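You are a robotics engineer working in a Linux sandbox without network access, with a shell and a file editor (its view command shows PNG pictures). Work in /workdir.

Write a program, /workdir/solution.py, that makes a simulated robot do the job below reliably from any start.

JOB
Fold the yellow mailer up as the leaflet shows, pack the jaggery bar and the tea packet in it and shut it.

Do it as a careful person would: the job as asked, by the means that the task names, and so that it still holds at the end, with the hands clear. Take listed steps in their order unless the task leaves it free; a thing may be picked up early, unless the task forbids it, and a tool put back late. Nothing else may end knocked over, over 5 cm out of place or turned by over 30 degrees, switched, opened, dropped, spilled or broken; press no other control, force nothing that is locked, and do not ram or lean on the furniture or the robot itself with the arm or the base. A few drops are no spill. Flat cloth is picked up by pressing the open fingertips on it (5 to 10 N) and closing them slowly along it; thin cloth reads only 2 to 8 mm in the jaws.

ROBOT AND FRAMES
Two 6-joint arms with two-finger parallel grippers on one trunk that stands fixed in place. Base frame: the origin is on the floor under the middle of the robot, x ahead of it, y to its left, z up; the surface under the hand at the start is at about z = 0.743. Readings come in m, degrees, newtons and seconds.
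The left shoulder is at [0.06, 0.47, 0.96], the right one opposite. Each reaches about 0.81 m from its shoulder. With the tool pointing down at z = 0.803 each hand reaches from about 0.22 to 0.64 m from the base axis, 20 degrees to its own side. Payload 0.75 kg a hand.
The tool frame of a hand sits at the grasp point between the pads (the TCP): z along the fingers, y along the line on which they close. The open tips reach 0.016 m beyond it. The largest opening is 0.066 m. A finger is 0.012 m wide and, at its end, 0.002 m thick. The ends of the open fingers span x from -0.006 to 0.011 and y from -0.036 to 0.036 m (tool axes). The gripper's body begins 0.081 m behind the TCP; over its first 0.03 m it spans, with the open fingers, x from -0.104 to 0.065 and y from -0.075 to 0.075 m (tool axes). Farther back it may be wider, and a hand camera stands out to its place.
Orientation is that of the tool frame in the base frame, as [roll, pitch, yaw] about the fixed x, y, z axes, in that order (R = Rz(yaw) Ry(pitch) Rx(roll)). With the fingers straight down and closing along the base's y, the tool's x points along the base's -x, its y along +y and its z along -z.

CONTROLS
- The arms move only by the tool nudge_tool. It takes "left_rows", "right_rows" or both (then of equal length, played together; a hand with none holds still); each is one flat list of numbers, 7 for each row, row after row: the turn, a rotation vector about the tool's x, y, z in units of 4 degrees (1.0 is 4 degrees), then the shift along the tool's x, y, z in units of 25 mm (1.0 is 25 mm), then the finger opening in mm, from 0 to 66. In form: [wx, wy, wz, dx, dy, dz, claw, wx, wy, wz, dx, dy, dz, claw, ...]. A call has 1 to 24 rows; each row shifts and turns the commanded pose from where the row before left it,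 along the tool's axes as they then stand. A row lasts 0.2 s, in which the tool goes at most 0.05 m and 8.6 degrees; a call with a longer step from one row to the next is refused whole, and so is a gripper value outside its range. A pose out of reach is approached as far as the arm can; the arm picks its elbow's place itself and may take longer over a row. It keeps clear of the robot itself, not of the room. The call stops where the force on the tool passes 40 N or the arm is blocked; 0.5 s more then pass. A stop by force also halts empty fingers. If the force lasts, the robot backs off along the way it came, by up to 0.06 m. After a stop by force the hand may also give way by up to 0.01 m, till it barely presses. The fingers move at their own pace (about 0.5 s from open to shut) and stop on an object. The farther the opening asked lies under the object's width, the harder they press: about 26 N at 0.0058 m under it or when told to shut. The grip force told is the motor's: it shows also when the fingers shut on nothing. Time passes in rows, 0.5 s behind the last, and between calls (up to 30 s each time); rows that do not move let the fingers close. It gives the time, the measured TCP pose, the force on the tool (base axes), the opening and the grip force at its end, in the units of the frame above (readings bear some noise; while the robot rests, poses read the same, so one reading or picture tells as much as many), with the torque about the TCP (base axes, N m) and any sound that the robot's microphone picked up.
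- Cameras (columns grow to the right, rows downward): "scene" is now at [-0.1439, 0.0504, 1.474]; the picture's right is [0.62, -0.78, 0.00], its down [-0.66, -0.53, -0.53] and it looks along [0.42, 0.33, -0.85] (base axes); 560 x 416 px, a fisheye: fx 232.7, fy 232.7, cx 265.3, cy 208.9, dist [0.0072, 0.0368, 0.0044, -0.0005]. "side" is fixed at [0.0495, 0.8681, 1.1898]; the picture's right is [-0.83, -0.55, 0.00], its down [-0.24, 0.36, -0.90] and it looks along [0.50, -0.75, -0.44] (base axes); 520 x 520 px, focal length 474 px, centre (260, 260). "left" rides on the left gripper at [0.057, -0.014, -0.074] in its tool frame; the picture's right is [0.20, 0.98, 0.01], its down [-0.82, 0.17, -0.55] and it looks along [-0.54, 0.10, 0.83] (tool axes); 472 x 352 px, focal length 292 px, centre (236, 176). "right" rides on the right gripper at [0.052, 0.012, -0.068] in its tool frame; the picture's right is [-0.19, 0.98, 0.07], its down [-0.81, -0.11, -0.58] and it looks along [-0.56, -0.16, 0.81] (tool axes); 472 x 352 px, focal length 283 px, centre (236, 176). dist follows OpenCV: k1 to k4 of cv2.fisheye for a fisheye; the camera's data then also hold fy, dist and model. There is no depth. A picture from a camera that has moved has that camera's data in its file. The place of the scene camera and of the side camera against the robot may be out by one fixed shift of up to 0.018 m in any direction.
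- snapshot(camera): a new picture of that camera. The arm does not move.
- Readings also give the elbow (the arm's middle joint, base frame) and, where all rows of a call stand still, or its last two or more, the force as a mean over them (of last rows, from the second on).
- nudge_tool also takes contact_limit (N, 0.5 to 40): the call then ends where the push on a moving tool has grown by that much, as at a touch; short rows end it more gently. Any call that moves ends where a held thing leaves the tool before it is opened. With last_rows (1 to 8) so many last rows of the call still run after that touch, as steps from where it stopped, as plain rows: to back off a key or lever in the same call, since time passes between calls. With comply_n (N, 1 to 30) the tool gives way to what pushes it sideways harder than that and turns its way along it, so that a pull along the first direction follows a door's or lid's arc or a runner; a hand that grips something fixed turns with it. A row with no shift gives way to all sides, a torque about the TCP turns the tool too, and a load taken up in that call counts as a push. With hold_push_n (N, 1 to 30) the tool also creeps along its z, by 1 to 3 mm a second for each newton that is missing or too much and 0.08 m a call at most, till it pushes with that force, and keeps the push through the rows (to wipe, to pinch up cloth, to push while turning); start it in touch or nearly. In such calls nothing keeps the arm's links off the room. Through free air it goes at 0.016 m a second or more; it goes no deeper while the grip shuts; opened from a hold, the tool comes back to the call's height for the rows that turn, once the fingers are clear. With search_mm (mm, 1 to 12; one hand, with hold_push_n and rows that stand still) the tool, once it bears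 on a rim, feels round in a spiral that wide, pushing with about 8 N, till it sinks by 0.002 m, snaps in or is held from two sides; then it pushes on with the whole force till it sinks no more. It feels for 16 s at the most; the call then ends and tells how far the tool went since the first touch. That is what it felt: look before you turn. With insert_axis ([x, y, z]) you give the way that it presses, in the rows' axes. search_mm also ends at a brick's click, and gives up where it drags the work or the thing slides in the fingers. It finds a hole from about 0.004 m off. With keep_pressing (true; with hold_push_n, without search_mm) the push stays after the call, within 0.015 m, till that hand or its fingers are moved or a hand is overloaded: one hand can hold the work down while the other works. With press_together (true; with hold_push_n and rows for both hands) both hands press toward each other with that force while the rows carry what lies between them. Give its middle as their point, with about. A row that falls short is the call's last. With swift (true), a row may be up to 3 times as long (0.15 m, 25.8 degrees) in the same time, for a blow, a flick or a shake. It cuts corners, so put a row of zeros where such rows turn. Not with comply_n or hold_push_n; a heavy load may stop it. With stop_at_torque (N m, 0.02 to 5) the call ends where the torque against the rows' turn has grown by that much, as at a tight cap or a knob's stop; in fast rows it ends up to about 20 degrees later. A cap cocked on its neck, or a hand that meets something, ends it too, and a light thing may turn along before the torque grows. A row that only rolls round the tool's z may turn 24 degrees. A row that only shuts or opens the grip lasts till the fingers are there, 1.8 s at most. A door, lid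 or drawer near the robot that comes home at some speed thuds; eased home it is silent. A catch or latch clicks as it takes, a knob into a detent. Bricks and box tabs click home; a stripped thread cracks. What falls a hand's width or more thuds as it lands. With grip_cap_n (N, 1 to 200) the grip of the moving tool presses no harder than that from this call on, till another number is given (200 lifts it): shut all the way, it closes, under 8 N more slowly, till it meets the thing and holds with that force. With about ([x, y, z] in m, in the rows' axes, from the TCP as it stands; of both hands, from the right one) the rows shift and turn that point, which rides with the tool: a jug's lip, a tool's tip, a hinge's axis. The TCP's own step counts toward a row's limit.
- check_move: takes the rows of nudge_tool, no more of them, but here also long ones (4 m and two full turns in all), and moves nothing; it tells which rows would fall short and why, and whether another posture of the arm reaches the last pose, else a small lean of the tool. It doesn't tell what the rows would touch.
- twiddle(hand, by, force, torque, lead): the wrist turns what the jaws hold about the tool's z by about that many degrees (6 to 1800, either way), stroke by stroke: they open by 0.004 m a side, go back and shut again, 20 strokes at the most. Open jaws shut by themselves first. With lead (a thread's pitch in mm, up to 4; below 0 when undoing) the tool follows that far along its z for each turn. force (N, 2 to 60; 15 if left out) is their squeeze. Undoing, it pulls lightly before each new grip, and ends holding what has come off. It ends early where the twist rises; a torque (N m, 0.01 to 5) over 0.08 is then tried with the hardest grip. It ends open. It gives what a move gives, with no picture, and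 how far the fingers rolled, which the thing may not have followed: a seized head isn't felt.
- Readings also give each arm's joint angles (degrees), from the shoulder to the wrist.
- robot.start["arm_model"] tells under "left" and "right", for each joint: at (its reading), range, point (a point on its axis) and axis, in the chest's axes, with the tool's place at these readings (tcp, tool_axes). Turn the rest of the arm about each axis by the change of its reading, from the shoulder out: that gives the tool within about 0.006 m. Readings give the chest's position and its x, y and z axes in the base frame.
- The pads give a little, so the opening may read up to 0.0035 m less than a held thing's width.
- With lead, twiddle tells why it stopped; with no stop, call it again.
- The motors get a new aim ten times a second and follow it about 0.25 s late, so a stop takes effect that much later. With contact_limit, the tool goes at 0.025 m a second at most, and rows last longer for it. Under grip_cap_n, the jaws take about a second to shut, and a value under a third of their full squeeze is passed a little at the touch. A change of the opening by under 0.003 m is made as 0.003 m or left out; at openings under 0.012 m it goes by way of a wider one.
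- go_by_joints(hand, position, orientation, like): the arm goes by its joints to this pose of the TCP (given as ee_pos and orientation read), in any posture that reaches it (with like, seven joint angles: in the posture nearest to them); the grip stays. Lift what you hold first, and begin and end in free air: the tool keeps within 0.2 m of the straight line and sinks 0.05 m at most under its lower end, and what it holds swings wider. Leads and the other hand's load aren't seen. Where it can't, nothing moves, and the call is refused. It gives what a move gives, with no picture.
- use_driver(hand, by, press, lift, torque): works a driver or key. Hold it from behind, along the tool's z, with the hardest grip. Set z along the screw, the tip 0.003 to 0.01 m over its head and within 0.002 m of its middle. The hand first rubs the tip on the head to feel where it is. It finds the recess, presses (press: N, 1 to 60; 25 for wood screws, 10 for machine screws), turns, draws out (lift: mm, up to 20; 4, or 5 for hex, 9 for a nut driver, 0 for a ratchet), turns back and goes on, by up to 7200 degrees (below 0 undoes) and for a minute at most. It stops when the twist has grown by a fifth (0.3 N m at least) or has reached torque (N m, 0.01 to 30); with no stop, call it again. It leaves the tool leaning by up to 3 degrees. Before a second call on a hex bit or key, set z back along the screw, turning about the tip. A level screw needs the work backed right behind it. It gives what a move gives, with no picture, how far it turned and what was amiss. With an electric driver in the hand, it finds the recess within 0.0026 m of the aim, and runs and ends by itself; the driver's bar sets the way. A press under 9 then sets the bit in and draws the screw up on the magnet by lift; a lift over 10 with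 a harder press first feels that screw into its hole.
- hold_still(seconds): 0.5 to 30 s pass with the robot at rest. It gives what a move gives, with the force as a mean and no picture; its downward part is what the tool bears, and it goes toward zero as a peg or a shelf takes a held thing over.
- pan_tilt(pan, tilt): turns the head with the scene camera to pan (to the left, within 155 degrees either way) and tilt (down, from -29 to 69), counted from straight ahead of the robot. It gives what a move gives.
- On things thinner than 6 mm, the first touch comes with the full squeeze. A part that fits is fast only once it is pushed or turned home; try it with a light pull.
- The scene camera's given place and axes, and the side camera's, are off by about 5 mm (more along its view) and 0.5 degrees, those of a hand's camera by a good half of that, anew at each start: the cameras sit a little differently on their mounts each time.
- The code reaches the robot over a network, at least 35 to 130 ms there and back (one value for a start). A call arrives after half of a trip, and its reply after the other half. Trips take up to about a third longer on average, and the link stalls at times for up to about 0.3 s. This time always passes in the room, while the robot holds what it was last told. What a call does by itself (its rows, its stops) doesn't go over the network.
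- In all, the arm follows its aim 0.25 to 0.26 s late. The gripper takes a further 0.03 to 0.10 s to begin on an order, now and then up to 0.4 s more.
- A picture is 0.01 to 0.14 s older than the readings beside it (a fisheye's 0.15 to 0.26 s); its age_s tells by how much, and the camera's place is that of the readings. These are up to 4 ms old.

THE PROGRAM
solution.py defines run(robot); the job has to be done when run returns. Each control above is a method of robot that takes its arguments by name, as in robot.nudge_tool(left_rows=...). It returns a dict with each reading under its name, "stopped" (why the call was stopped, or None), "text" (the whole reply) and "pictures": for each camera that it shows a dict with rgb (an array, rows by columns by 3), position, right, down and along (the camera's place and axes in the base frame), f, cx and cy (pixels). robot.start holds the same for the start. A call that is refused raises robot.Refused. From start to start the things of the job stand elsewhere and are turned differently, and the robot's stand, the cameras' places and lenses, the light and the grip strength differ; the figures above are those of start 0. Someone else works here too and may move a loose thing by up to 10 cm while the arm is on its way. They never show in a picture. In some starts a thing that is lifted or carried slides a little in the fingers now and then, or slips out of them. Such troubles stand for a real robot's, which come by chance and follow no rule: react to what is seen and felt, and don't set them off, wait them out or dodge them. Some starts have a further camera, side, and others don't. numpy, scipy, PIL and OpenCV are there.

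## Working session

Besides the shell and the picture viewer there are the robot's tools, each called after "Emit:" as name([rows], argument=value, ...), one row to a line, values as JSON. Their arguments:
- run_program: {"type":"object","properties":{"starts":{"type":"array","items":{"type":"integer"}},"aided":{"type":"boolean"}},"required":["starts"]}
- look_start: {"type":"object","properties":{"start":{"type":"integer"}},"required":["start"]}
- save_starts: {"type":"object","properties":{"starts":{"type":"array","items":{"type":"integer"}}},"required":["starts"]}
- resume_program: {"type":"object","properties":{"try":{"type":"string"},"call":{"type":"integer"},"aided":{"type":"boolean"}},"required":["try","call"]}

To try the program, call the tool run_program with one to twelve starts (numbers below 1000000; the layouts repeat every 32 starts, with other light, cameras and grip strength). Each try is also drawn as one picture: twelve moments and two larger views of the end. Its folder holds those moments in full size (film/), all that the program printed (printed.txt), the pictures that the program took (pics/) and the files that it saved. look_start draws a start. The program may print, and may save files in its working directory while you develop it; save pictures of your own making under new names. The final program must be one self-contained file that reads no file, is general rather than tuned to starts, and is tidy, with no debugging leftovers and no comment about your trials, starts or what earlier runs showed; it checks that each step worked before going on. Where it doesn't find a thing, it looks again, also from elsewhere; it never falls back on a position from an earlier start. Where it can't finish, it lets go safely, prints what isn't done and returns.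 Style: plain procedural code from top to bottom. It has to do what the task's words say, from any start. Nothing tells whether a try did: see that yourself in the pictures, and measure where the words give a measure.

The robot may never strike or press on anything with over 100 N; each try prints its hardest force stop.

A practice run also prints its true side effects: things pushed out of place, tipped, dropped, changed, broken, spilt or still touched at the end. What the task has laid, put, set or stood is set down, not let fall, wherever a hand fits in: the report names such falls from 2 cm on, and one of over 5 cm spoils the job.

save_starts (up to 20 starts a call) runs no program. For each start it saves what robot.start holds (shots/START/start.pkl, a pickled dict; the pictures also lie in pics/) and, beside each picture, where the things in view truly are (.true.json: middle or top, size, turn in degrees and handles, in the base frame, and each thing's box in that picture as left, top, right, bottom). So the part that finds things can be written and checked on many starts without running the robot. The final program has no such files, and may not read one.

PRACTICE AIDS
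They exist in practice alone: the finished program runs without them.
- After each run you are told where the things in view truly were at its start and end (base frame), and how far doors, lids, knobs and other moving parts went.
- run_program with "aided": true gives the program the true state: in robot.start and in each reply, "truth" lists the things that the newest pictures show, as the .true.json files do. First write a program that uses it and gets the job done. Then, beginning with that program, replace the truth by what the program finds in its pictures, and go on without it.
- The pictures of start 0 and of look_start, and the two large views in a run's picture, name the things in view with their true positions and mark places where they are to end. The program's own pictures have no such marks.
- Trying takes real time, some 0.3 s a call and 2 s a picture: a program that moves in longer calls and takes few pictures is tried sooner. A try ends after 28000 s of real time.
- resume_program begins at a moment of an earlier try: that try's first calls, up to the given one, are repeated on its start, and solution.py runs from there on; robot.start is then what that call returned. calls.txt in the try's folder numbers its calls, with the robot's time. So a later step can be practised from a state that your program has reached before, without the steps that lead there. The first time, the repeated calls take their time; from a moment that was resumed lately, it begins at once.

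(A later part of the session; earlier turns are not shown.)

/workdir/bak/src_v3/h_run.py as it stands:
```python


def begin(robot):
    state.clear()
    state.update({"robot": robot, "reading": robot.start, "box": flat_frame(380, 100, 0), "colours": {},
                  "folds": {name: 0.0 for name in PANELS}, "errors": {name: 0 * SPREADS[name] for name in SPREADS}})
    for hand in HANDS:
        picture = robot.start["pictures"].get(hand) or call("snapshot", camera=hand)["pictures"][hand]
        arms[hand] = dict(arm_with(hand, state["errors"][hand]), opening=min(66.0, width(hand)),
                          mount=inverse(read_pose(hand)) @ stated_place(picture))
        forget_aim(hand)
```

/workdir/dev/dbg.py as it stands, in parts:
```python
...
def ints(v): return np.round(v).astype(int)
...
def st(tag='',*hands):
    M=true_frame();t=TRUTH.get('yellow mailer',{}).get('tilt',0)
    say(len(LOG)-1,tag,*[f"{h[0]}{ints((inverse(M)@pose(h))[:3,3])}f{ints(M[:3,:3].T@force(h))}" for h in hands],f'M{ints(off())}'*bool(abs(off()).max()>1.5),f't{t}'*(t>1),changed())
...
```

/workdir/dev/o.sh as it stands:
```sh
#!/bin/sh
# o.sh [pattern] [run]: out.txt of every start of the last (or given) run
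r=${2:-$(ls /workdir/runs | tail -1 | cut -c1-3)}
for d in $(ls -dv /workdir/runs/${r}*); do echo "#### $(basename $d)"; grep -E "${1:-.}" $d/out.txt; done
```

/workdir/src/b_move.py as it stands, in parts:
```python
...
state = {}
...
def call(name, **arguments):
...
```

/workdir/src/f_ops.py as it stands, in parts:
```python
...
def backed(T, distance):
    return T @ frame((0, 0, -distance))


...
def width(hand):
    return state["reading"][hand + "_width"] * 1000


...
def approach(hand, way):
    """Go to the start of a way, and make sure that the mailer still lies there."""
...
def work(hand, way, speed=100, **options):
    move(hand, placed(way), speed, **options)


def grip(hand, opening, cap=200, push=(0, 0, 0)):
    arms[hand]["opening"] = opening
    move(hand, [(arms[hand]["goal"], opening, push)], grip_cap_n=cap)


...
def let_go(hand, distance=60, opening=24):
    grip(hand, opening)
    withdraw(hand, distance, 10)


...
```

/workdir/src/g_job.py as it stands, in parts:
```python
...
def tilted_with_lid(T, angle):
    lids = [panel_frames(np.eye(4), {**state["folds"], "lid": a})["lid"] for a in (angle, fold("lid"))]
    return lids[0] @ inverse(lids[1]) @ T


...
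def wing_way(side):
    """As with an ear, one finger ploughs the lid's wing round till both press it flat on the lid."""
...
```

```bash
cd /workdir && cat src/h_run.py
```

```text
# ---------------------------------------------------------------- the steps of the job

def survey(guesses=({},)):
    """Look over the table with the arms out of the way."""
    for hand in HANDS:
        park(hand)
    view = look(guesses)
    state["packets"] = {name: find_packet(view, name) for name in state["packets"]}
    map_table(view)
    return view


def get_bearings():
    """Find the blank, and learn from its known outline where the cameras and the fingers truly are."""
    call("pan_tilt", pan=5 + 12 * state["failures"], tilt=55)
    for hand in HANDS:
        park(hand)
    above = take("scene")
    learn_colours([above])
    search_box(add_colours(above), range(-180, 180, 6))
    spreads = {"box": [30, 30, 10], **SPREADS}
    fit([above], spreads, [20, 14, 8, 5])
    views, place = [survey()], state["box"]
    for hand in HANDS:
        own = []
        for q in viewing_postures(hand, 10):
            go_to_posture(hand, q, 66)
            call("hold_still", seconds=0.5)
            own.append(take(hand))
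        learn_colours(own)
        views += [add_colours(view) for view in own] + [survey()]
        check(is_at(place, 4), "the blank has been moved")
    fit(views, spreads, [60, 60, 50, 40, 30, 20])
    shares = fit(views, spreads, [20, 12, 8, 5, 3])[:, 0]
    calibrated(shares) #D
    check(np.percentile(shares, 30) > 0.6, "the pictures of the blank do not agree")
    survey()


def raise_back_wall():
    wing, fork = pry_way((182, WING_CREASE), (0, 1), 56.7, 25, -1, 17), fork_way(78 if state["failures"] else 106)
    on_floor, on_side = pin_ways([(-15, -60)], (80, 62, 45), 50, 27), pin_ways([(0, -180)], (80, 62, 45), 45, 27)
    survey(any_of(back=range(0, 100, 5)) if state["failures"] else as_believed())
    make_room(room_for([("right", *on_floor), ("right", *on_side), ("left", wing), ("left", fork),
                        ("left", pusher_way(30))]), (370, 170, 0))
    if fold("back") < 15:
        if fold("left wing") < 25:
            pry(wing, 10)
        approach("left", fork)
        pin(on_floor)
        work("left", fork[1:2], free=True)
        settle("left")
        work("left", fork[2:5], 20)
        st('under', 'left', 'right') #D
        work("left", fork[5:16], 70)
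        st('forked', 'left') #D
        work("left", fork[16:], free=True)
        withdraw("right", 0)
        state["folds"].update({"back": 30, "left wing": 9})
        look(any_of(back=range(0, 70, 5)))
        if fold("back") < 15:
            survey([{"left wing": angle} for angle in (0, 40)])
            raise Trouble("the lid did not come up")
    for _ in range(2):
        if fold("back") < 85:
            pusher = pusher_way(fold("back"))
            pin(on_side)
            approach("left", pusher)
            work("left", pusher[1:2], free=True)
            work("left", pusher[2:15], 70)
            for push in range(12, 50, 3):
                work("left", [pusher_at(150, push=push)])
                if np.linalg.norm(force("left")) > 25:
                    break
            call("hold_still", seconds=12)
            st(f'pressed {push}', 'left') #D
            work("left", pusher[15:], 80, free=True)
            withdraw("right", 0)
            state["folds"].update({"back": 86, "left back ear": -15, "right back ear": -15})
            look(any_of(back=range(30, 130, 5)))
    check(fold("back") > 75, "the back wall does not stay up")


def raise_front_wall():
    notch, chisel = pry_way((-HALF_DEPTH, 0), FRONT, 56, 24, 1, 21), chisel_way()
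    on_side = pin_ways([(-5, -110), (-5, -128)], (80, 70), 52, 36)
    survey(any_of(front=range(0, 56, 5)))
    if fold("front") > 35:
        return
    make_room(room_for([("right", *on_side), ("left", notch), ("left", chisel), ("left", back_hold_way())]),
              (465, 185, 0))
    if fold("front") < 10:
        pry(notch, 14)
        state["folds"]["front"] = 6
    approach("left", chisel)
    pin(on_side)
    work("left", chisel[1:2], free=True)
    settle("left")
    work("left", chisel[2:4], 15)
    st('under', 'left', 'right') #D
    work("left", chisel[4:15], 40)
    work("left", chisel[15:18], 30)
    grip("left", 0)
    st(f'pinched w{width("left"):.1f}', 'left') #D
    check(width("left") > 1, "the front wall did not come up")
    withdraw("right", 130)
    work("left", chisel[18:24])
    work("left", chisel[24:])
    state["folds"]["front"] = 52
    let_go("left")


def fold_flap(hand, way):
    """Plough a flap round and pinch it flat on its wall."""
    approach(hand, way)
    work(hand, way[1:2], free=True)
    work(hand, way[2:-1], 50)
    st('ploughed', hand) #D
    work(hand, way[-1:], 25)
    grip(hand, 0, 20)
    st(f'flap shut w{width(hand):.1f}', hand) #D
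    check(4 < width(hand) < 14, "a flap did not fold")


def leave_flap(hand, aside=0):
    """Open and draw back. Stepping `aside` with the jaws keeps one finger behind the wall as the flap springs up."""
    T = arms[hand]["goal"] @ frame((0, aside, 0))
    move(hand, [(blend(arms[hand]["goal"], T, 0.3), 30), (T, 66), (backed(T, 25), 66), (backed(T, 75), 66)], 50, free=True)


def squeeze(way, speed, **options):
    """Card that gives way in the left hand's jaws can pass for a thing that has dropped out; then go on."""
    for _ in range(3):
        if not cut_short("left the tool", work, "left", way, speed, **options):
            return
        say('  gave way') #D


def roll_side(side):
    """Get under the side's edge while the right hand lifts the mailer, roll it over the ears and press its tabs home."""
    way, held = roll_way(side), arms["right"]["goal"]
    approach("left", way)
    move("right", [(raised(held, 32 * (fold(side + " outer") < 25)), 0)])
    work("left", way[1:3], 50, free=True)
    st('under', 'left') #D
    move("right", [(held, 0)], 50)
    work("left", way[3:], 50)
    st(f'rolled w{width("left"):.0f}', 'left') #D
    squeeze([astride(side, 9, 14)], 20)
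    squeeze([astride(side, 9, 0), astride(side, 16, 0)], 10, grip_cap_n=200)
    st(f'shut w{width("left"):.1f}', 'left') #D
    squeeze([astride(side, 16, 0)], 20, grip_cap_n=14)
    for height in (10, 6):
        squeeze([astride(side, height, 0, 20)], 20)
    st(f'down w{width("left"):.1f}', 'left') #D
    squeeze([astride(side, 8, 0)], 100)
    grip("left", 36)
    work("left", [(backed(astride(side, 8, 0)[0], 85), 36)], free=True)


def side_states(side):
    """Flat, sprung back and locked."""
    return [dict(zip((side + " outer", side + " top", side + " inner"), angles))
            for angles in ((0, 0, 0), (25, 5, 5), (51, 35, 68), (90, 80, 100))]


def close_side(side):
    for wall in ("front", "back"):
        ear = "%s %s ear" % (side, wall)
        if fold(ear) < 70:
            fold_flap("left", ear_way(side, wall))
            leave_flap("left", -30 * SIDE[side] * (wall == "back"))
            state["folds"][ear] = 90
    if side == "left":
        hold_wall("left", unbend_way())
        let_go("left", 60, 40)
        state["folds"].update({"back": 90, "left wing": 0})
    roll_side(side)
    state["folds"].update(side_states(side)[-1], back=90)
    let_go("right", 110)
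    survey(side_states(side))
    check(fold(side + " outer") > 75, "the %s side's tabs do not hold" % side)
    state["folds"].update(side_states(side)[-1])


def side_room(side, hold):
    ways = [roll_way(side) + [astride(side, 6, 0, 20)], ear_way(side, "front"), ear_way(side, "back")]
    ways += [unbend_way()] * (side == "left")
    return room_for([("right", hold)] + [("left", way) for way in ways], {"front": 90})


def close_left_side():
    hold = hold_way("right", 48, -38, 90)
    state["folds"]["front"] = 52
    survey(side_states("left") if state["failures"] else as_believed("back"))
    if fold("left outer") > 75:
        state["folds"].update(side_states("left")[-1], front=90, back=90)
        return
    carry(find_place(side_room("left", hold), (415, 165, 0)), [hold_way("left", 0, 38)])
    state["folds"]["front"] = 90
    hold_wall("right", hold)
    let_go("left", 80)
    close_side("left")


def close_right_side():
    hold = hold_way("left", 42, 8)
    if state["failures"]:
        survey(side_states("right"))
    if fold("right outer") > 75:
        state["folds"].update(side_states("right")[-1])
        return
    make_room(side_room("right", hold), (385, 55, 175))
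    approach("left", [(raised(ear_way("right", "front")[0][0], 60), 66)])
    hold_wall("right", hold)
    close_side("right")


def fold_lid_flaps():
    hold = hold_way("right", 42, -8)
    state["folds"]["left wing"] = min(fold("left wing"), 100)
    survey(any_of(lid=(-24, 0), tuck=(0, 30, 60)) if state["failures"] else as_believed("lid"))
    make_room(room_for([("right", hold), ("right", wing_way("right")), ("left", tuck_way()),
                        ("left", wing_way("left"))]), (380, 150, -5))
    tuck = tuck_way()
    approach("left", tuck)
    hold_wall("right", hold)
    if fold("tuck") < 45:
        work("left", tuck[:2], free=True)
        grip("left", 0)
        check(width("left") > 1, "the jaws missed the tuck flap")
        work("left", tuck[2:12])
        st('tuck', 'left') #D
        work("left", tuck[12:])
        let_go("left", 60, 34)
        state["folds"]["tuck"] = 60
        look(as_believed("lid"))

    wing = wing_way("left")
    fold_flap("left", wing)
    work("left", [(tilted_with_lid(wing[-1][0], a), 0) for a in range(-5, -51, -9)])
    call("hold_still", seconds=4)
    work("left", [(tilted_with_lid(wing[-1][0], a), 0) for a in (-45, -35, -24)])
    state["folds"].update({"left wing": 172, "lid": -24})
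    let_go("right", 110)
    fold_flap("right", wing_way("right"))
    for hand in HANDS:
        leave_flap(hand)
        state["folds"][hand + " wing"] = 100


def choose_grasp(packet, level):
    """The right hand's pose round a packet, and its way with it onto that level in the mailer."""
    options = []
    for lean, tip, flip, towards in product((0, 18, -20, -35), (0, 10), (1, -1), (0, 180)):
        R = rot_z(np.radians(towards)) @ rot_x(np.radians(-flip * tip)) @ attitude(0, lean, 0)
        grasp, stow = flat_frame(*packet[:3]) @ at((0, 0, PACKET_FOOT + 9), R), stow_way(level + 12, lean, flip)
        margin = min(follow("right", densely(poses))[1] for poses in ([grasp, raised(grasp, 110)], poses_of(stow)))
        options.append((min(margin, 7) - abs(lean) / 20 - tip / 8, grasp, stow))
    say('  grasp', np.argmax([o[0] for o in options]), round(max(o[0] for o in options))) #D
    return max(options, key=lambda option: option[0])[1:]


def overlap(view, name, packet):
    """How well a patch of the packet's colour matches the packet at its place, from 0 to 1."""
    outline = cv2.convexHull(np.int32(project(view["lens"], place_of(view), packet_points(packet))))
    expected, free = filled(view["shape"], outline), robot_depth(view) == FAR
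    patches = [filled(view["shape"], cv2.convexHull(patch)) for patch in packet_patches(view, name)]
    return max([(seen & expected & free).sum() / ((seen | expected) & free).sum() for seen in patches], default=0)


def seek_packet(name):
    """Look closely with the right hand's camera where the packet was seen from above, or else round about."""
    spots = [(430, -200), (400, -60), (560, -130), (330, -300), (540, -330)]
    if state["packets"][name] is not None:
        spots = [state["packets"][name][:2]] * 2 + spots
    for count, spot in enumerate(spots, state["failures"]):
        for _ in range(2):
            middle = np.array([*spot, PACKET_TOP])
            R = poke_at("right", middle)[:3, :3] @ rot_z(np.radians((0, 70, -70)[count % 3]))
            travel("right", [viewing_pose("right", middle, R, 250)], 66)
            call("hold_still", seconds=0.5)
            packet = find_packet(take("right"), name)
            if packet is None:
                break
            if np.linalg.norm(packet[:2] - spot) < 30:
                return packet
            spot = packet[:2]
    raise Trouble("the %s is not seen" % name)


def pack(name):
    packet, level = seek_packet(name), CARD + 21 * (len(PACKETS) - len(state["packets"]))
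    found(name, packet) #D
    grasp, stow = choose_grasp(packet, level)
    opening = min(packet[4] + 14, 66)
    travel("right", [raised(grasp, 35), grasp], opening)
    settle("right", 1.5)
    check(overlap(take("right"), name, packet) > 0.72, "the %s has been moved" % name)
    move("right", [(grasp, opening)], 60, free=True)
    grip("right", 0, 6)
    held = width("right")
    check(abs(held - packet[4]) < 10, "the jaws missed the %s" % name)
    state["taken at"] = grasp
    move("right", [(raised(grasp, 110), 0)])
    approach("right", stow)
    work("right", stow[:3], free=True)
    settle("right", 2)
    check(width("right") > held - 8, "the %s slipped out" % name)
    work("right", stow[3:], 40)
    st(f'in {held:.1f} {width("right"):.1f}', 'right') #D
    check(width("right") > held - 8, "the %s slipped out" % name)
    grip("right", held + 8)
    del state["packets"][name], state["taken at"]
    work("right", [(T, held + 8) for T, _ in stow[-2::-1]], 60, free=True)


def put_back():
    """Set down a packet that is still in the right hand where it was taken."""
    grasp = state.pop("taken at", None)
    if grasp is not None and width("right") > 15:
        T = arms["right"]["goal"]
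        move("right", [(backed(T, max(110 - T[2, 3], 0)), 0)])
        travel("right", [raised(grasp, 60), grasp], 0)
        move("right", [(raised(grasp, 2), 0)], 40)


def turn_for_packing():
    stows = [stow_way(15, lean, flip) for lean, flip in product((0, -20), (1, -1))]
    make_room(room_for([("right", *stows), ("right", front_way() + steering_way()),
                        ("left", [closer_at(a) for a in (-35, 0, 45, 90)])]), (360, 50, 90))


def pack_goods():
    survey()
    turn_for_packing()
    for name in list(state["packets"]):
        view = survey()
        if state["packets"][name] is not None or area_inside(view, name) < 900:
            pack(name)
        state["packets"].pop(name, None)


def tuck_in():
    """The left hand brings the lid down while the right one steadies the mailer and steers the tuck flap."""
    closing = [closer_at(a, 2) for a in np.linspace(min(fold("lid"), 45) - 6, 45, 9)]
    front, steering = front_way(), steering_way()
    approach("left", [closer_at(a) for a in (fold("lid") - 14, 45, 90)])
    approach("right", front + steering)
    work("right", front[1:2], free=True)
    for hand in HANDS:
        settle(hand, 1.5)
    work("right", front[2:3], 20)
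    work("left", closing, 50)
    state["folds"]["lid"] = 43
    st('half', 'left', 'right') #D
    work("right", front[3:] + steering[:3], free=True)
    settle("right", 1.5)
    look(as_believed("lid"))
    work("left", closing[-1:], 30)
    work("right", steering[3:8], 30)
    st('steered', 'left', 'right') #D
    move_together({"left": placed([closer_at(row[0], 3) for row in TUCKING]), "right": placed(steering[8:12])}, 20)
    st('tucked', 'left', 'right') #D
    work("right", steering[12:], free=True)


def lid_angle():
    """Seen from behind the mailer, the lid's front edge stands out against the table."""
    survey()
    travel("left", [state["box"] @ viewing_pose("left", WALL * UP, attitude(180, 20, 0), 260)], 66)
    call("hold_still", seconds=0.5)
    view = take("left")
    search_folds(view, any_of(lid=range(30, 93, 2)))
    fit([view], {"box": [5, 5, 2], "lid": 5}, [10, 6, 4, 3], 3)
    say('  lid', round(fold("lid")), ang('lid')) #D
    park("left")
    return fold("lid")


def shut_lid():
    survey(any_of(lid=range(-30, 91, 6), tuck=(0, 30, 60, 90)) if state["failures"] else as_believed("lid"))
    if fold("lid") < 0:
        turn_for_packing()
    if fold("lid") < 60:
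        tuck_in()
    else:
        approach("left", [closer_at(a) for a in (fold("lid") - 20, 90)])
    work("left", [closer_at(a, push) for a, push in ((76, 3), (84, 4), (90, 5), (90, 15))], 20)
    call("hold_still", seconds=15)
    st('pressed', 'left') #D
    work("left", [closer_at(90), closer_at(86)], 10)
    state["folds"].update({"lid": 90, "tuck": 88})
    withdraw("left", 60, 40)
    withdraw("right", 60, 0)
    look(any_of(lid=range(30, 91, 10)))
    check(lid_angle() > 85, "the lid does not stay shut")


STEPS = (("finding the blank", get_bearings), ("raising the back wall", raise_back_wall),
         ("raising the front wall", raise_front_wall), ("closing the left side", close_left_side),
         ("closing the right side", close_right_side), ("folding the lid's flaps", fold_lid_flaps),
         ("packing the jaggery bar and the tea packet", pack_goods), ("shutting the lid", shut_lid))


def free_hands():
    for hand in HANDS:
        try:
            put_back()
            if pose(hand)[2, 3] < 160 or width(hand) < 20:
                let_go(hand, 80, min(width(hand) + 22, 66))
        except Trouble as trouble:
            print("The %s hand could not draw back: %s" % (hand, trouble))


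def begin(robot):
    state.clear()
    state.update(robot=robot, reading=robot.start, box=flat_frame(380, 100, 0), folds=dict.fromkeys(PANELS, 0.0),
                 errors={name: 0 * SPREADS[name] for name in SPREADS}, colours={}, packets=dict.fromkeys(PACKETS),
                 things=cKDTree([-FAR * UP]), step=0, failures=0)
    for hand in HANDS:
        picture = robot.start["pictures"].get(hand) or call("snapshot", camera=hand)["pictures"][hand]
        arms[hand] = dict(arm_with(hand, state["errors"][hand]), opening=min(66.0, width(hand)),
                          mount=inverse(read_pose(hand)) @ stated_place(picture))
        forget_aim(hand)


def run(robot):
    begin(robot)
    resume() #D
    while state["step"] < len(STEPS) and state["failures"] < 6:
        try:
            if not next_step(): return #D
            STEPS[state["step"]][1]()
            state.update(step=state["step"] + 1, failures=0)
        except Trouble as trouble:
            troubled(trouble) #D
            print("Trouble in %s: %s" % (STEPS[state["step"]][0], trouble))
            state["failures"] += 1
            free_hands()
    left_undone = [what for what, _ in STEPS[state["step"]:]]
    print("Not done: " + ", ".join(left_undone) if left_undone else "The mailer is folded, packed and shut.")
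```

```bash
cd /workdir && cat src/e_see.py; cat dev/e1.py; cat dev/build.py; cat dev/dbg.py
```

```text
# ---------------------------------------------------------------- pictures

TABLE_GUESS = frame((0, 0, -741))
PIXEL, FAR = 3.0, 1e4

# What is not known of the cameras and arms: a camera's shift and turn; for a hand also six joint offsets and
# the shift and turn of the arm's foot. These are the sizes to be expected.
HAND_SPREAD = np.array([3, 3, 6, 0.3, 0.3, 0.3] + [1.2, 0.8, 0.8, 3, 2.5, 3] + [4, 4, 9, 0.5, 0.5, 0.5])
SPREADS = {"scene": np.array([12, 12, 14, 0.5, 0.5, 0.5]), "left": HAND_SPREAD, "right": HAND_SPREAD}


def stated_place(picture):
    u, _, vt = np.linalg.svd(np.column_stack([picture["right"], picture["down"], picture["along"]]))
    return frame(np.array(picture["position"]) * 1000, u @ vt)


def from_above(picture):
    """The head's picture as a plain camera at the same place would take it, looking straight down."""
    placed = stated_place(picture)
    x, y, height = apply(TABLE_GUESS, placed[:3, 3])
    lens = height / PIXEL, np.array([720 - y, 1000 - x]) / PIXEL
    R = np.array([[0.0, -1, 0], [-1, 0, 0], [0, 0, -1]])
    seen = rays(lens, pixel_grid((300, 450))) @ R.T @ placed[:3, :3]
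    angle = np.arccos(seen[..., 2])
    if picture.get("model") == "fisheye":
        radius = angle * np.polyval([*picture["dist"][::-1], 1], angle ** 2)
    else:
        radius = np.tan(np.minimum(angle, 1.4))
    focal = [picture["f"], picture.get("fy", picture["f"])]
    source = unit(seen[..., :2]) * radius[..., None] * focal + [picture["cx"], picture["cy"]]
    rgb = cv2.remap(np.float32(picture["rgb"]), np.float32(source), None, cv2.INTER_CUBIC)
    return np.maximum(rgb, 0), lens, frame((x, y, height), R)


def pixel_grid(shape, step=1):
    return np.mgrid[:shape[0]:step, :shape[1]:step][::-1].transpose(1, 2, 0) + (step - 1) / 2


def rays(lens, pixels):
    return unit(np.concatenate([(pixels - lens[1]) / lens[0], np.ones(pixels.shape[:-1] + (1,))], -1))


def project(lens, T, points):
    seen = (points - T[:3, 3]) @ T[:3, :3]
    return lens[1] + lens[0] * seen[..., :2] / np.maximum(seen[..., 2:], 0.05 * np.linalg.norm(seen, axis=-1)[..., None])


def on_plane(lens, T, pixels, height=0.0):
    along = rays(lens, pixels) @ T[:3, :3].T
    return T[:3, 3] + along * (height - T[2, 3]) / np.minimum(along[..., 2:], -0.02)


def sample(image, pixels):
    return map_coordinates(image, [pixels[..., 1], pixels[..., 0]], order=1, mode="nearest")


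def arm_with(hand, errors):
    foot = frame(shoulder(hand))
    return dict(base=TABLE_GUESS @ foot @ small_move(errors[12:]) @ inverse(foot), offsets=np.radians(errors[6:12]))


def place_of(view, errors=None):
    camera = view["camera"]
    errors = state["errors"][camera] if errors is None else errors
    if camera == "scene":
        return view["placed"] @ small_move(errors)
    arm = arm_with(camera, errors)
    tip = arm["base"] @ chain(camera, view["joints"][camera] + arm["offsets"])[0]
    return tip @ arms[camera]["mount"] @ small_move(errors)


def make_view(camera, picture):
    """A picture as a plain camera takes it, and the arms as they stand in it."""
    if camera == "scene":
        rgb, lens, placed = from_above(picture)
    else:
        rgb, placed = np.float32(picture["rgb"]), None
        lens = picture["f"], np.array([picture["cx"], picture["cy"]]) - 0.5
    return dict(camera=camera, lens=lens, placed=placed, shape=rgb.shape[:2], rgb=cv2.GaussianBlur(rgb, (0, 0), 0.8) + 4,
                joints={hand: read_joints(hand) for hand in HANDS}, openings={hand: width(hand) for hand in HANDS})


def learn_colours(views):
    """The table's tint in one camera's views, and how far and which way the mailer's yellow lies from it."""
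    colours = []
    for view in views:
        spots = on_plane(view["lens"], place_of(view), pixel_grid(view["shape"]))
        colours.append(view["rgb"][(np.abs(spots[..., :2] - [450, 100]) < [190, 450]).all(axis=-1) & (robot_depth(view) == FAR)])
    tints = np.log(np.vstack(colours))
    tints -= tints[:, 1:2]
    table = np.median(tints[tints[:, 0] < np.percentile(tints[:, 0], 12) + 0.1], axis=0)
    warm, _, cold = (tints - table).T
    yellow = warm / 2 - cold > 0.45
    check(yellow.any(), "nothing yellow is seen")
    strength, hue = (np.median(measure[yellow]) for measure in (warm / 2 - cold, np.arctan2(warm, -cold)))
    state["colours"][views[0]["camera"]] = np.exp(table), np.clip(strength, 0.7, 1.2), max(hue, 0.1)


def add_colours(view):
    table, strength, hue = state["colours"][view["camera"]]
    red, green, blue = np.moveaxis(view["rgb"] / table, -1, 0)
    warm, cold = np.log(red / green), np.log(blue / green)
    like_hue = np.clip((np.degrees(hue - np.arctan2(warm, -cold)) + 15) / 5, 0, 1) * np.clip(warm / hue * 5, 0, 1)
    view.update(warm=warm, cold=cold, glow=(red + green) / 2 - blue,
                yellow=np.clip((warm / 2 - cold) / strength * 4 - 1.2, 0, 1) * like_hue)
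    return view


def take(camera):
    view = make_view(camera, call("snapshot", camera=camera)["pictures"][camera])
    return add_colours(view) if camera in state["colours"] else view


def robot_depth(view, margin=3):
    """For each pixel, how far off it may meet one of the arms or the robot's platform."""
    T, shape = place_of(view), view["shape"]
    along = rays(view["lens"], pixel_grid(shape, 4)) @ T[:3, :3].T
    level = on_plane(view["lens"], T, pixel_grid(shape, 4), min(PLATFORM_TOP, T[2, 3] / 2))
    depth = np.where(level[..., 0] < PLATFORM_EDGE + 20, 0, FAR)
    for hand in HANDS:
        centres, radii = arm_balls(hand, view["joints"][hand], view["openings"][hand])
        for centre, radius in zip(centres[0] - T[:3, 3], radii):
            distance = np.linalg.norm(centre)
            radius += distance / 100 + (0 if hand == view["camera"] else margin)
            if distance > radius + 12:
                hit = along @ centre > np.sqrt(distance ** 2 - radius ** 2)
                depth[hit] = np.minimum(depth[hit], distance - radius)
    return cv2.resize(depth, None, fx=4, fy=4, interpolation=cv2.INTER_NEAREST)[:shape[0], :shape[1]]


# ---------------------------------------------------------------- finding the mailer

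def facing_frames(frames, T):
    """The panels' frames, moved to the face that the camera at T sees."""
    frames = np.array(list(frames.values()))
    normals = frames[:, :3, 2]
    above = np.einsum("ij,ij->i", T[:3, 3] - frames[:, :3, 3], normals) > CARD / 2
    frames[:, :3, 3] += normals * np.where(above, CARD / 2, -CARD / 2)[:, None]
    return frames


def silhouette(view, T, frames):
    mask = np.zeros(view["shape"], np.uint8)
    for F, (_, _, _, outline) in zip(facing_frames(frames, T), PANELS.values()):
        cv2.fillConvexPoly(mask, np.int32(project(view["lens"], T, apply(F, outline)) * 16), 1, shift=4)
    return mask


def rim_at(frames, T, chosen, out=0.0):
    F = facing_frames(frames, T)[RIM_PANELS[chosen]]
    return np.einsum("nij,nj->ni", F[:, :3, :3], (RIM_POINTS + out)[chosen]) + F[:, :3, 3]


def find_edges(view, T, frames, reach):
    """Where the yellow ends, within `reach` of each rim point that should lie on the mailer's outline."""
    lens, everything = view["lens"], np.arange(len(RIM_POINTS))
    points = rim_at(frames, T, everything)
    pixels, distance = project(lens, T, points), np.linalg.norm(points - T[:3, 3], axis=1)
    along, out = (project(lens, T, rim_at(frames, T, everything, step)) - pixels
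                  for step in (np.cross(RIM_OUTWARDS, UP), RIM_OUTWARDS))
    normals = unit(along[:, ::-1] * [1, -1])
    normals *= np.sign((normals * out).sum(axis=1))[:, None]
    mask = cv2.morphologyEx(silhouette(view, T, frames), cv2.MORPH_CLOSE, np.ones((3, 3))).astype(float)
    size = np.array(mask.shape[::-1])
    free = np.max([sample(mask, pixels + normals * k) for k in (2.5, 4, 6)], axis=0) < 0.3
    chosen = everything[free & ((pixels > 4) & (pixels < size - 5)).all(axis=1) & ((points - T[:3, 3]) @ T[:3, 2] > 50)]
    pixels, normals, scale = pixels[chosen], normals[chosen], distance[chosen] / lens[0]

    span = np.clip(reach / scale, 2.5, 45)
    steps = np.arange(-span.max(initial=3), span.max(initial=3) + 0.1, 0.5)
    window = np.arange(-3, 3.1, 0.5)
    lines = pixels[:, None] + normals[:, None] * np.r_[steps[0] + window[:6], steps, steps[-1] + window[7:]][:, None]
    profile = np.lib.stride_tricks.sliding_window_view(sample(view["yellow"], lines), len(window), axis=1)
    fall = profile @ -window / window[7:].sum() * (np.abs(steps) <= span[:, None])
    best = (fall - 0.3 * np.abs(steps) / span[:, None]).argmax(axis=1)
    found = pixels + normals * steps[best, None]
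    for _ in range(2):
        glow = sample(view["glow"], found[:, None] + normals[:, None] * window[:, None])
        level = np.clip((glow - glow[:, -1:]) / np.maximum(glow[:, :1] - glow[:, -1:], 1), 0, 1)
        found = found + normals * (level.mean(axis=1, keepdims=True) - 0.5) * 6.5
    good = ((sample(view["yellow"], found - 3 * normals) > 0.7) & (sample(view["yellow"], found + 4 * normals) < 0.3)
            & (sample(view["robot"], found + normals) > distance[chosen]) & ((found > 3) & (found < size - 4)).all(axis=1))
    expected = (sample(view["robot"], pixels) > distance[chosen]).sum()
    return dict(chosen=chosen[good], found=found[good], normals=normals[good] * scale[good, None], expected=expected)


def fit(views, spreads, reaches, noise=6.0):
    """Adjust the box's place, folds and cameras named in `spreads` till the outline lies on the pictures' edges.
    Returns for each view the share of the outline that fits, and its length."""
    now = {"box": np.array([*state["box"][:2, 3], heading_of(state["box"])]), **state["errors"],
           **{name: np.array([angle]) for name, angle in state["folds"].items()}}
    owners = [name for name in spreads for _ in now[name]]
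    sigma = np.concatenate([np.broadcast_to(spreads[name], now[name].shape) for name in spreads])
    x = np.concatenate([now[name] for name in spreads])
    expected = np.where([name in SPREADS for name in owners], 0, x)

    def model(x):
        values = {**now, **dict(zip(spreads, np.split(x, np.cumsum([len(now[name]) for name in spreads]))))}
        return values, panel_frames(flat_frame(*values["box"]), {name: values[name][0] for name in PANELS})

    def misses(view, edge, values, frames):
        T = place_of(view, values[view["camera"]])
        off = project(view["lens"], T, rim_at(frames, T, edge["chosen"])) - edge["found"]
        return (off * edge["normals"]).sum(axis=1)

    for view in views:
        view["robot"] = robot_depth(view)
    for reach in reaches:
        values, frames = model(x)
        edges = [find_edges(view, place_of(view, values[view["camera"]]), frames, reach) for view in views]
        base = [misses(view, edge, values, frames) for view, edge in zip(views, edges)]
        columns = []
        for owner, step in zip(owners, np.eye(len(x)) * 0.01):
            moved = model(x + step)
            columns.append(np.concatenate([b * 0 if owner in SPREADS and owner != view["camera"] else
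                                           misses(view, edge, *moved) - b for view, edge, b in zip(views, edges, base)]))
        J, r, change = np.array(columns).T * 100, np.concatenate(base), np.zeros(len(x))
        for scale in np.geomspace(reach, reach / 5, 6):
            weights = 1 / (1 + ((r + J @ change) / scale) ** 2) / noise ** 2
            change = -np.linalg.solve(J.T * weights @ J + np.diag(sigma ** -2.0),
                                      J.T @ (weights * r) + (x - expected) / sigma ** 2)
        x = x + change
    values, frames = model(x)
    state["box"] = flat_frame(*values["box"])
    state["folds"] = {name: float(values[name][0]) for name in PANELS}
    state["errors"] = {name: values[name] for name in SPREADS}
    for hand in HANDS:
        arms[hand].update(arm_with(hand, values[hand]))
        arms[hand]["goal"] = pose_at(hand, arms[hand]["q"])
    for view, edge in zip(views, edges): view['edge'] = edge; view['res'] = misses(view, edge, values, frames) #D
    counts = [(np.abs(misses(view, edge, values, frames)) < 3).sum() for view, edge in zip(views, edges)]
    return np.array([(count / max(edge["expected"], 1), 5 * count) for count, edge in zip(counts, edges)])


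def evidence(view):
    """1 where the picture is yellow, -1 where it is not, 0 where the robot may hide it."""
    return np.float32(np.where(view["yellow"] > 0.5, 1, np.where(robot_depth(view) < FAR, 0, -1)))


def search_box(view, turns):
    """Slide and turn the mailer's outline over the view from above to where it covers the yellow best."""
    T, votes, found = place_of(view), cv2.copyMakeBorder(evidence(view), *[40] * 4, cv2.BORDER_CONSTANT), []
    for angle in turns:
        box = state["box"] @ flat_frame(0, 0, angle)
        mask = silhouette(view, T, panel_frames(box, state["folds"]))
        x, y, w, h = cv2.boundingRect(mask)
        _, score, _, corner = cv2.minMaxLoc(cv2.matchTemplate(votes, np.float32(mask[y:y + h, x:x + w]), cv2.TM_CCORR))
        before, after = on_plane(view["lens"], T, np.array([(x, y), np.subtract(corner, 40)]))
        found.append((score, frame(after - before) @ box))
    state["box"] = max(found, key=lambda option: option[0])[1]


def search_folds(view, guesses):
    """Of these guesses at some folds, keep the one with which the mailer covers the yellow best."""
    T, votes, believed = place_of(view), evidence(view), state["folds"]

    def cover(folds):
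        change = sum(abs(folds[name] - believed[name]) for name in folds)
        return votes[silhouette(view, T, panel_frames(state["box"], folds)) > 0].sum() - change / 4

    state["folds"] = max([believed] + [{**believed, **guess} for guess in guesses], key=cover)


def any_of(**angles):
    return [dict(zip(angles, values)) for values in product(*angles.values())]


def as_believed(*names):
    return [{name: fold(name) for name in names}]


def slack():
    """How far the folds that are free to spring may be from where they are believed to be."""
    if fold("back") < 15:
        return {}
    flaps = [name for name in PANELS if name.endswith(("ear", "wing", "tuck"))]
    return {**dict.fromkeys(("front", "back"), 1 if fold("left outer") > 80 else 5), "lid": 3, **dict.fromkeys(flaps, 8)}


def look(guesses=({},)):
    """Find the mailer anew from above, and the folds that are guessed at, starting from the best guess."""
    view, before, results = take("scene"), {"box": state["box"], "folds": state["folds"]}, []
    loose = guesses[0]
    for turns in ((), range(-30, 31, 5), range(-180, 180, 6)):
        state.update(before)
        if turns:
            search_box(view, turns)
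        search_folds(view, guesses)
        share, length = fit([view], {"box": [15, 15, 5], **slack(), **dict.fromkeys(loose, 8)}, [20, 14, 8, 5], 3)[0]
        state["folds"] = {**before["folds"], **{name: state["folds"][name] for name in loose}}
        results.append((length - 60 * len(results), share, {name: state[name] for name in before}))
        if share > 0.7:
            break
    length, share, best = max(results, key=lambda result: result[0])
    state.update(best if length > 200 and share > 0.3 else before)
    looked(share, length, loose) #D
    if state["box"] is before["box"]:
        raise Trouble("the mailer is not seen")
    return view


# ---------------------------------------------------------------- finding the other things

PACKETS = ("jaggery bar", "tea packet")
PACKET_FOOT, PACKET_TOP = 4.0, 24.0
TRAY_SIZE = (190, 125)


def shaped(mask, operation, size):
    return cv2.morphologyEx(np.uint8(mask), operation, cv2.getStructuringElement(cv2.MORPH_ELLIPSE, (size, size))) > 0


def outlines(mask):
    return [c[:, 0] for c in cv2.findContours(np.uint8(mask), cv2.RETR_EXTERNAL, cv2.CHAIN_APPROX_NONE)[0]]


def filled(shape, outline):
    return cv2.fillPoly(np.zeros(shape, np.uint8), [np.int32(outline)], 1) > 0


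def mailer_mask(view):
    return silhouette(view, place_of(view), panel_frames(state["box"], state["folds"])) > 0


def packet_colour(view, name, strength):
    """What is at least that strongly of the packet's colour: green for tea, brown for jaggery."""
    warm, cold = view["warm"] / strength, view["cold"] / strength
    if name == "tea packet":
        return (warm + cold < -0.22) & (warm < -0.04)
    return (warm - cold / 2 > 0.5) & (warm > 0.33)


def packet_patches(view, name):
    """Outlines of the packet's colour outside the mailer, from faint to strong."""
    outside = ~shaped(mailer_mask(view), cv2.MORPH_DILATE, 7)
    masks = [packet_colour(view, name, strength) & outside for strength in np.geomspace(1, 3.2, 7)]
    return [patch for mask in masks for patch in outlines(shaped(shaped(mask, cv2.MORPH_CLOSE, 9), cv2.MORPH_OPEN, 3))]


def area_inside(view, name):
    """How much of the packet shows through the mailer's mouth in the view from above."""
    corners = apply(state["box"], PANELS["floor"][3] + WALL * UP)
    mouth = filled(view["shape"], project(view["lens"], place_of(view), corners))
    shown = packet_colour(view, name, 1) & (view["yellow"] < 0.5) & mouth
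    return shaped(shown, cv2.MORPH_OPEN, 3).sum() * PIXEL ** 2


def packet_points(packet, count=2):
    """Points through a packet, which is given as x, y, heading, length and width."""
    grid = np.mgrid[-0.5:0.5:count * 1j, -0.5:0.5:count * 1j, PACKET_FOOT:PACKET_TOP:2j].reshape(3, -1).T
    return apply(flat_frame(*packet[:3]), grid * [*packet[3:], 1])


def find_packet(view, name):
    """The patch of the packet's colour that is most like a flat block of its size within the right arm's reach."""
    T, lens, found = place_of(view), view["lens"], []
    directions = np.array(cos_sin(np.arange(0, 360, 10)))
    for outline in packet_patches(view, name):
        spots = on_plane(lens, T, outline, PACKET_TOP - 5)
        (x, y), sides, heading = cv2.minAreaRect(np.float32(spots[:, :2]))
        if not (75 < max(sides) < 145 and 35 < min(sides) < 85) or np.hypot(*([x, y] - shoulder("right")[:2])) > 700:
            continue
        scale, reach = np.linalg.norm(spots[0] - T[:3, 3]) / lens[0], (outline @ directions).max(axis=0)

        def misses(p):
            core = packet_points(p - [0, 0, 0, 6 * scale, 6 * scale])
            return np.r_[(project(lens, T, core) @ directions).max(axis=0) + 3 - reach, (p[3] - 2 * p[4]) / scale] * scale

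        best = least_squares(misses, [x, y, heading + 90 * (sides[1] > sides[0]), 102, 51], loss="soft_l1")
        found.append(((np.std(best.fun) + max(abs(best.x[3] - 104) - 13, 0) / 2) / (1.5 + scale), best.x))
    misfit, packet = min(found, key=lambda option: option[0], default=(np.inf, None))
    state['misfit'] = misfit #D
    return packet if misfit < 1 else None


def map_table(view):
    """The table's edges, and points on the things that stand on it besides the mailer.
    The packets' tray mirrors the table, so it is placed by the packets."""
    shape = view["shape"]
    spots = on_plane(view["lens"], place_of(view), pixel_grid(shape))
    tint = np.hypot(*(cv2.GaussianBlur(np.float32(c), (0, 0), 1.2) for c in (view["warm"], 0.7 * view["cold"])))
    bare = shaped(tint < 0.11, cv2.MORPH_OPEN, 7)
    mailer = shaped(mailer_mask(view), cv2.MORPH_DILATE, 15)
    patches = [outline for outline in outlines(bare) if cv2.contourArea(outline) > 600]
    corners = cv2.approxPolyDP(cv2.convexHull(np.vstack(patches)), 1.5, True)[:, 0]
    rim = spots[corners[:, 1], corners[:, 0], :2]
    outwards = unit((np.roll(rim, -1, axis=0) - rim)[:, ::-1] * [1, -1])
    outwards *= np.sign(outwards[0] @ (rim[0] - rim.mean(axis=0)))
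    state["edges"] = np.c_[outwards, (outwards * rim).sum(axis=1)]

    taken = shaped(filled(shape, corners) & ~bare & ~mailer & (robot_depth(view, 12) == FAR), cv2.MORPH_OPEN, 9)
    packets = [packet for packet in state["packets"].values() if packet is not None]
    blocks = [packet_points(packet, 8) for packet in packets]
    if len(packets) == 2 and np.linalg.norm((packets[0] - packets[1])[:2]) < 125:
        x, y = (packets[0] - packets[1])[:2]
        state["tray"] = [*(packets[0] + packets[1])[:2] / 2, np.degrees(np.arctan2(y, x)), *TRAY_SIZE]
    if "tray" in state:
        blocks.append(packet_points(state["tray"], 16) * [1, 1, 0.5])
    tops = np.full(shape, 60.0)
    for packet in packets:
        tops[np.linalg.norm(spots[..., :2] - packet[:2], axis=-1) < 105] = 14
    for outline in outlines(taken & (tops > 14)):
        if max(cv2.minAreaRect(outline)[1]) * PIXEL > 310:
            tops[filled(shape, outline)] = 250
    slope = 10 + 3 * PIXEL * cv2.distanceTransform(np.uint8(taken), cv2.DIST_L2, 3)
    spots[..., 2] = np.minimum(tops, slope)
    state["things"] = cKDTree(np.vstack([spots[::3, ::3][taken[::3, ::3]], *blocks, -FAR * UP]))


def first():
    wing = wing_way("left")
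    work("left", [(tilted_with_lid(wing[-1][0], a), 0) for a in range(-5, -51, -9)])
    call("hold_still", seconds=4)
    work("left", [(tilted_with_lid(wing[-1][0], a), 0) for a in (-45, -35, -24)])
    state["folds"].update({"left wing": 172, "lid": -24})
    let_go("right", 110)
    way=wing_way("right")
    approach("right", way)
    work("right", way[1:2], free=True)
    st('in','left','right')
    for k in range(2,len(way)-1):
        work("right", way[k:k+1], 50)
        st(f'{k} {ints(way[k][0][:3,3])} w{width("left"):.1f}','left','right')
    raise SystemExit
import sys,glob,pickle,base64,zlib,re
# build.py final | build.py 'python code or file' [run call]
s=''.join(open(f).read().strip('\n')+'\n\n\n' for f in sorted(glob.glob('/workdir/src/*.py')))
if sys.argv[1]=='final': s=''.join(l for l in s.splitlines(True) if not l.rstrip().endswith('#D'))
else:
    R=''
    if len(sys.argv)>2:
        n=int(sys.argv[3]);e=pickle.load(open(glob.glob(f'/workdir/runs/{sys.argv[2]}/log.pkl')[0],'rb'))[n]
        R=base64.b64encode(zlib.compress(pickle.dumps(dict(arms=e['arms'],state=e['state'],n=n)))).decode()
    s+=f'RESUME={R!r}\n'+open('/workdir/dev/dbg.py').read()+(open('/workdir/dev/'+sys.argv[1]).read() if sys.argv[1].endswith('.py') else sys.argv[1])
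compile(s,'solution.py','exec')
open('/workdir/solution.py','w').write(s.rstrip()+'\n')

import pickle,copy,traceback,sys
np.set_printoptions(precision=1,suppress=True,linewidth=220)
OUT=[];LOG=[];TRUTH={};FRESH=set();SHOWN={};STOP_AT=99;MAXFAIL=1
def say(*a): OUT.append(" ".join(" ".join(str(x) for x in a).split()).replace('[ ','[').replace(' ]',']'))
SHORT={'front wall':'F','back wall':'B','lid':'lid','tuck flap':'tuck','left outer wall':'Lo','left wall top':'Lt','left inner wall':'Li','right outer wall':'Ro','right wall top':'Rt','right inner wall':'Ri','left front ear':'Lfe','left back ear':'Lbe','right front ear':'Rfe','right back ear':'Rbe','left lid wing':'Lw','right lid wing':'Rw'}
LONG={v:'yellow mailer '+k for k,v in SHORT.items()}
PN={'F':'front','B':'back','lid':'lid','tuck':'tuck',**{a+k:s+' '+v for a,s in zip('LR',HANDS) for k,v in dict(o='outer',t='top',i='inner',fe='front ear',be='back ear',w='wing').items()}}
def _note(r,name):
    if r.get('truth'): FRESH.clear()
    for t in r.get('truth',[]): TRUTH[t['name']]=t; FRESH.add(t['name'])
    LOG.append(dict(tag=name,**r));_keep()
    for l in r['text'].split('\n'):
        if 'heard' in l and name!='start': say('  ',len(LOG)-1,l)
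def _keep(): LOG[-1].update(arms=copy.deepcopy(arms),state={k:v if k=='things' else copy.deepcopy(v) for k,v in state.items() if k not in('robot','reading')})
_call=call
def call(name,**a):
    r=_call(name,**a);_note(r,name);return r
def ang(n): return TRUTH[LONG[n]]['now'] if LONG[n] in TRUTH else np.nan
def true_frame():
    loc={'':(0,0),' back wall':(59,0),' front wall':(-59,0),' left outer wall':(0,93.3),' right outer wall':(0,-93.3)}
    ks=[k for k in loc if 'yellow mailer'+k in FRESH]
    if not ks: return state['box']
    A=np.array([complex(*loc[k]) for k in ks]);B=np.array([complex(*TRUTH['yellow mailer'+k]['pivot' if k else 'centre'][:2]) for k in ks])*1000
    a=np.angle(((B-B.mean())*np.conj(A-A.mean())).sum()+3000*np.exp(1j*np.radians(TRUTH['yellow mailer']['yaw']+90)));c=B.mean()-A.mean()*np.exp(1j*a)
    return state.get('gauge',np.eye(4))@flat_frame(c.real,c.imag,np.degrees(a))
def ints(v): return np.round(v).astype(int)
def changed():
    o=[v for v in LONG if LONG[v] in FRESH and abs(ang(v)-SHOWN.get(v,0))>1.5]
    SHOWN.update({v:ang(v) for v in o});return ' '.join(f'{v}={ang(v):.0f}' for v in o)
def off(): D=inverse(state['box'])@true_frame();return np.r_[D[:2,3],heading_of(D)]
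def st(tag='',*hands):
    M=true_frame();t=TRUTH.get('yellow mailer',{}).get('tilt',0)
    say(len(LOG)-1,tag,*[f"{h[0]}{ints((inverse(M)@pose(h))[:3,3])}f{ints(M[:3,:3].T@force(h))}" for h in hands],f'M{ints(off())}'*bool(abs(off()).max()>1.5),f't{t}'*(t>1),changed())
def looked(share,length,loose):
    c=changed()
    if share<.6 or abs(off()*[1,1,2]).max()>2.5 or loose or c: say(len(LOG)-1,'look %.1f'%share,f'M{ints(off())}'*bool(abs(off()*[1,1,2]).max()>2.5),*[f'{k}:{state["folds"][k]:.0f}' for k in loose],c)
def calibrated(shares):
    state.pop('gauge',0);o=off();state['gauge']=state['box']@inverse(true_frame());say('cal',np.percentile(shares,[0,30]),o,*[state['errors'][h][[2,9,10,11]] for h in HANDS])
def found(name,p):
    if name in TRUTH: t=TRUTH[name];say('  found',round(state['misfit'],2),np.r_[p[:2]-apply(state['gauge'],np.array(t['centre'])*1000)[:2],(p[2]-t['yaw']+90)%180-90,p[4]-t['size'][1]*1000])
def snap(*cams):
    for c in cams: call('snapshot',camera=c)
def resume():
    if RESUME:
        import base64,zlib
        d=pickle.loads(zlib.decompress(base64.b64decode(RESUME)));arms.update(d['arms']);state.update(d['state']);LOG.extend([None]*d['n']);state['failures']=0
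    _note(state['robot'].start,'start');first()
def first(): pass
def next_step():
    if state['step']: call('hold_still',seconds=.5)
    say('==',len(LOG)-1,'step',state['step'],'t',int(state['reading']['time']),changed());return state['step']<STOP_AT
def where(): return ' '.join(f'{f.name}:{f.lineno}' for f in traceback.extract_tb(sys.exc_info()[2]) if f.name not in('run','check','play','move'))
def troubled(t):
    say('!!',len(LOG)-1,str(t)[:110],where(),changed())
    if state['failures']+1>=MAXFAIL: raise SystemExit
_run=run
def run(robot):
    try: _run(robot)
    except SystemExit: pass
    except Exception as e: say('EXC',where(),repr(e))
    finally:
        say('end',state['step'],'t',int(state['reading']['time']),changed())
        pickle.dump(LOG,open('log.pkl','wb')); open('out.txt','w').write('\n'.join(OUT)+'\n')
```

```bash
cd /workdir
cat > dev/e1.py <<'EOF'

def first():
    wing = wing_way("left")
    T=backed(wing[-1][0],-18)
    work("left",[(wing[-1][0],14),(T,14)],25)
    grip("left",0)
    st(f'deep w{width("left"):.1f}','left')
    work("left", [(tilted_with_lid(T, a), 0) for a in range(-5, -51, -9)])
    call("hold_still", seconds=4)
    st(f'back w{width("left"):.1f}','left')
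    work("left", [(tilted_with_lid(T, a), 0) for a in (-45, -35, -24)])
    state["folds"].update({"left wing": 172, "lid": -24})
    let_go("right", 110)
    way=wing_way("right")
    approach("right", way)
    work("right", way[1:2], free=True)
    st('in','left','right')
    for k in range(2,len(way)-1):
        work("right", way[k:k+1], 50)
        st(f'{k} {ints(way[k][0][:3,3])} w{width("left"):.1f}','left','right')
    raise SystemExit
EOF
python3 dev/build.py e1.py 064_start158 353; dev/o.sh . 065 | tail -20
```

```text
#### 065_start158
363 look 0.9 B=89 lid=-21 tuck=63 Lo=90 Lt=80 Li=99 Rt=80 Lfe=90 Lbe=90 Rbe=90 Lw=172
364 in l[80 55 117]f[6 0 -3] r[130 -125 96]f[-4 -4 2] M[-2 -1 0] t2
365 2 [114 -127 102] w6.5 l[79 56 117]f[6 -1 -4] r[122 -126 96]f[6 5 -4] M[-3 0 -2] Rw=2
366 3 [101 -128 108] w7.3 l[81 59 117]f[5 2 -2] r[117 -119 103]f[5 4 -5] M[-9 2 -6] t3 Ro=90 Rw=6
367 4 [87 -122 114] w8.1 l[83 61 117]f[5 1 -2] r[118 -109 110]f[5 3 -4] M[-14 6 -9] t4 Rw=12
368 5 [76 -111 119] w8.4 l[82 62 117]f[4 2 -3] r[107 -100 116]f[4 3 -4] M[-14 7 -10] t4 Rw=26
369 6 [68 -97 122] w8.6 l[81 63 117]f[3 3 -2] r[107 -92 118]f[1 -9 0] M[-15 10 -11] t4
370 7 [66 -82 123] w8.6 l[81 62 117]f[0 6 -2] r[104 -83 120]f[0 -12 1] M[-14 13 -11] t4 Ri=99 Rw=62
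371 8 [69 -71 122] w5.7 l[82 55 117]f[4 2 -2] r[73 -74 122]f[-4 -7 2] M[-4 1 1] t3 Rw=110
372 9 [72 -63 120] w5.4 l[84 55 117]f[4 1 -2] r[75 -64 120]f[-6 -7 2] M[-4 -1 2] t4 Rw=126
373 10 [74 -54 119] w5.4 l[83 55 117]f[3 3 -3] r[73 -54 120]f[-5 -6 3] M[-3 -2 3] t4 Rw=138
end 5 t 705
```

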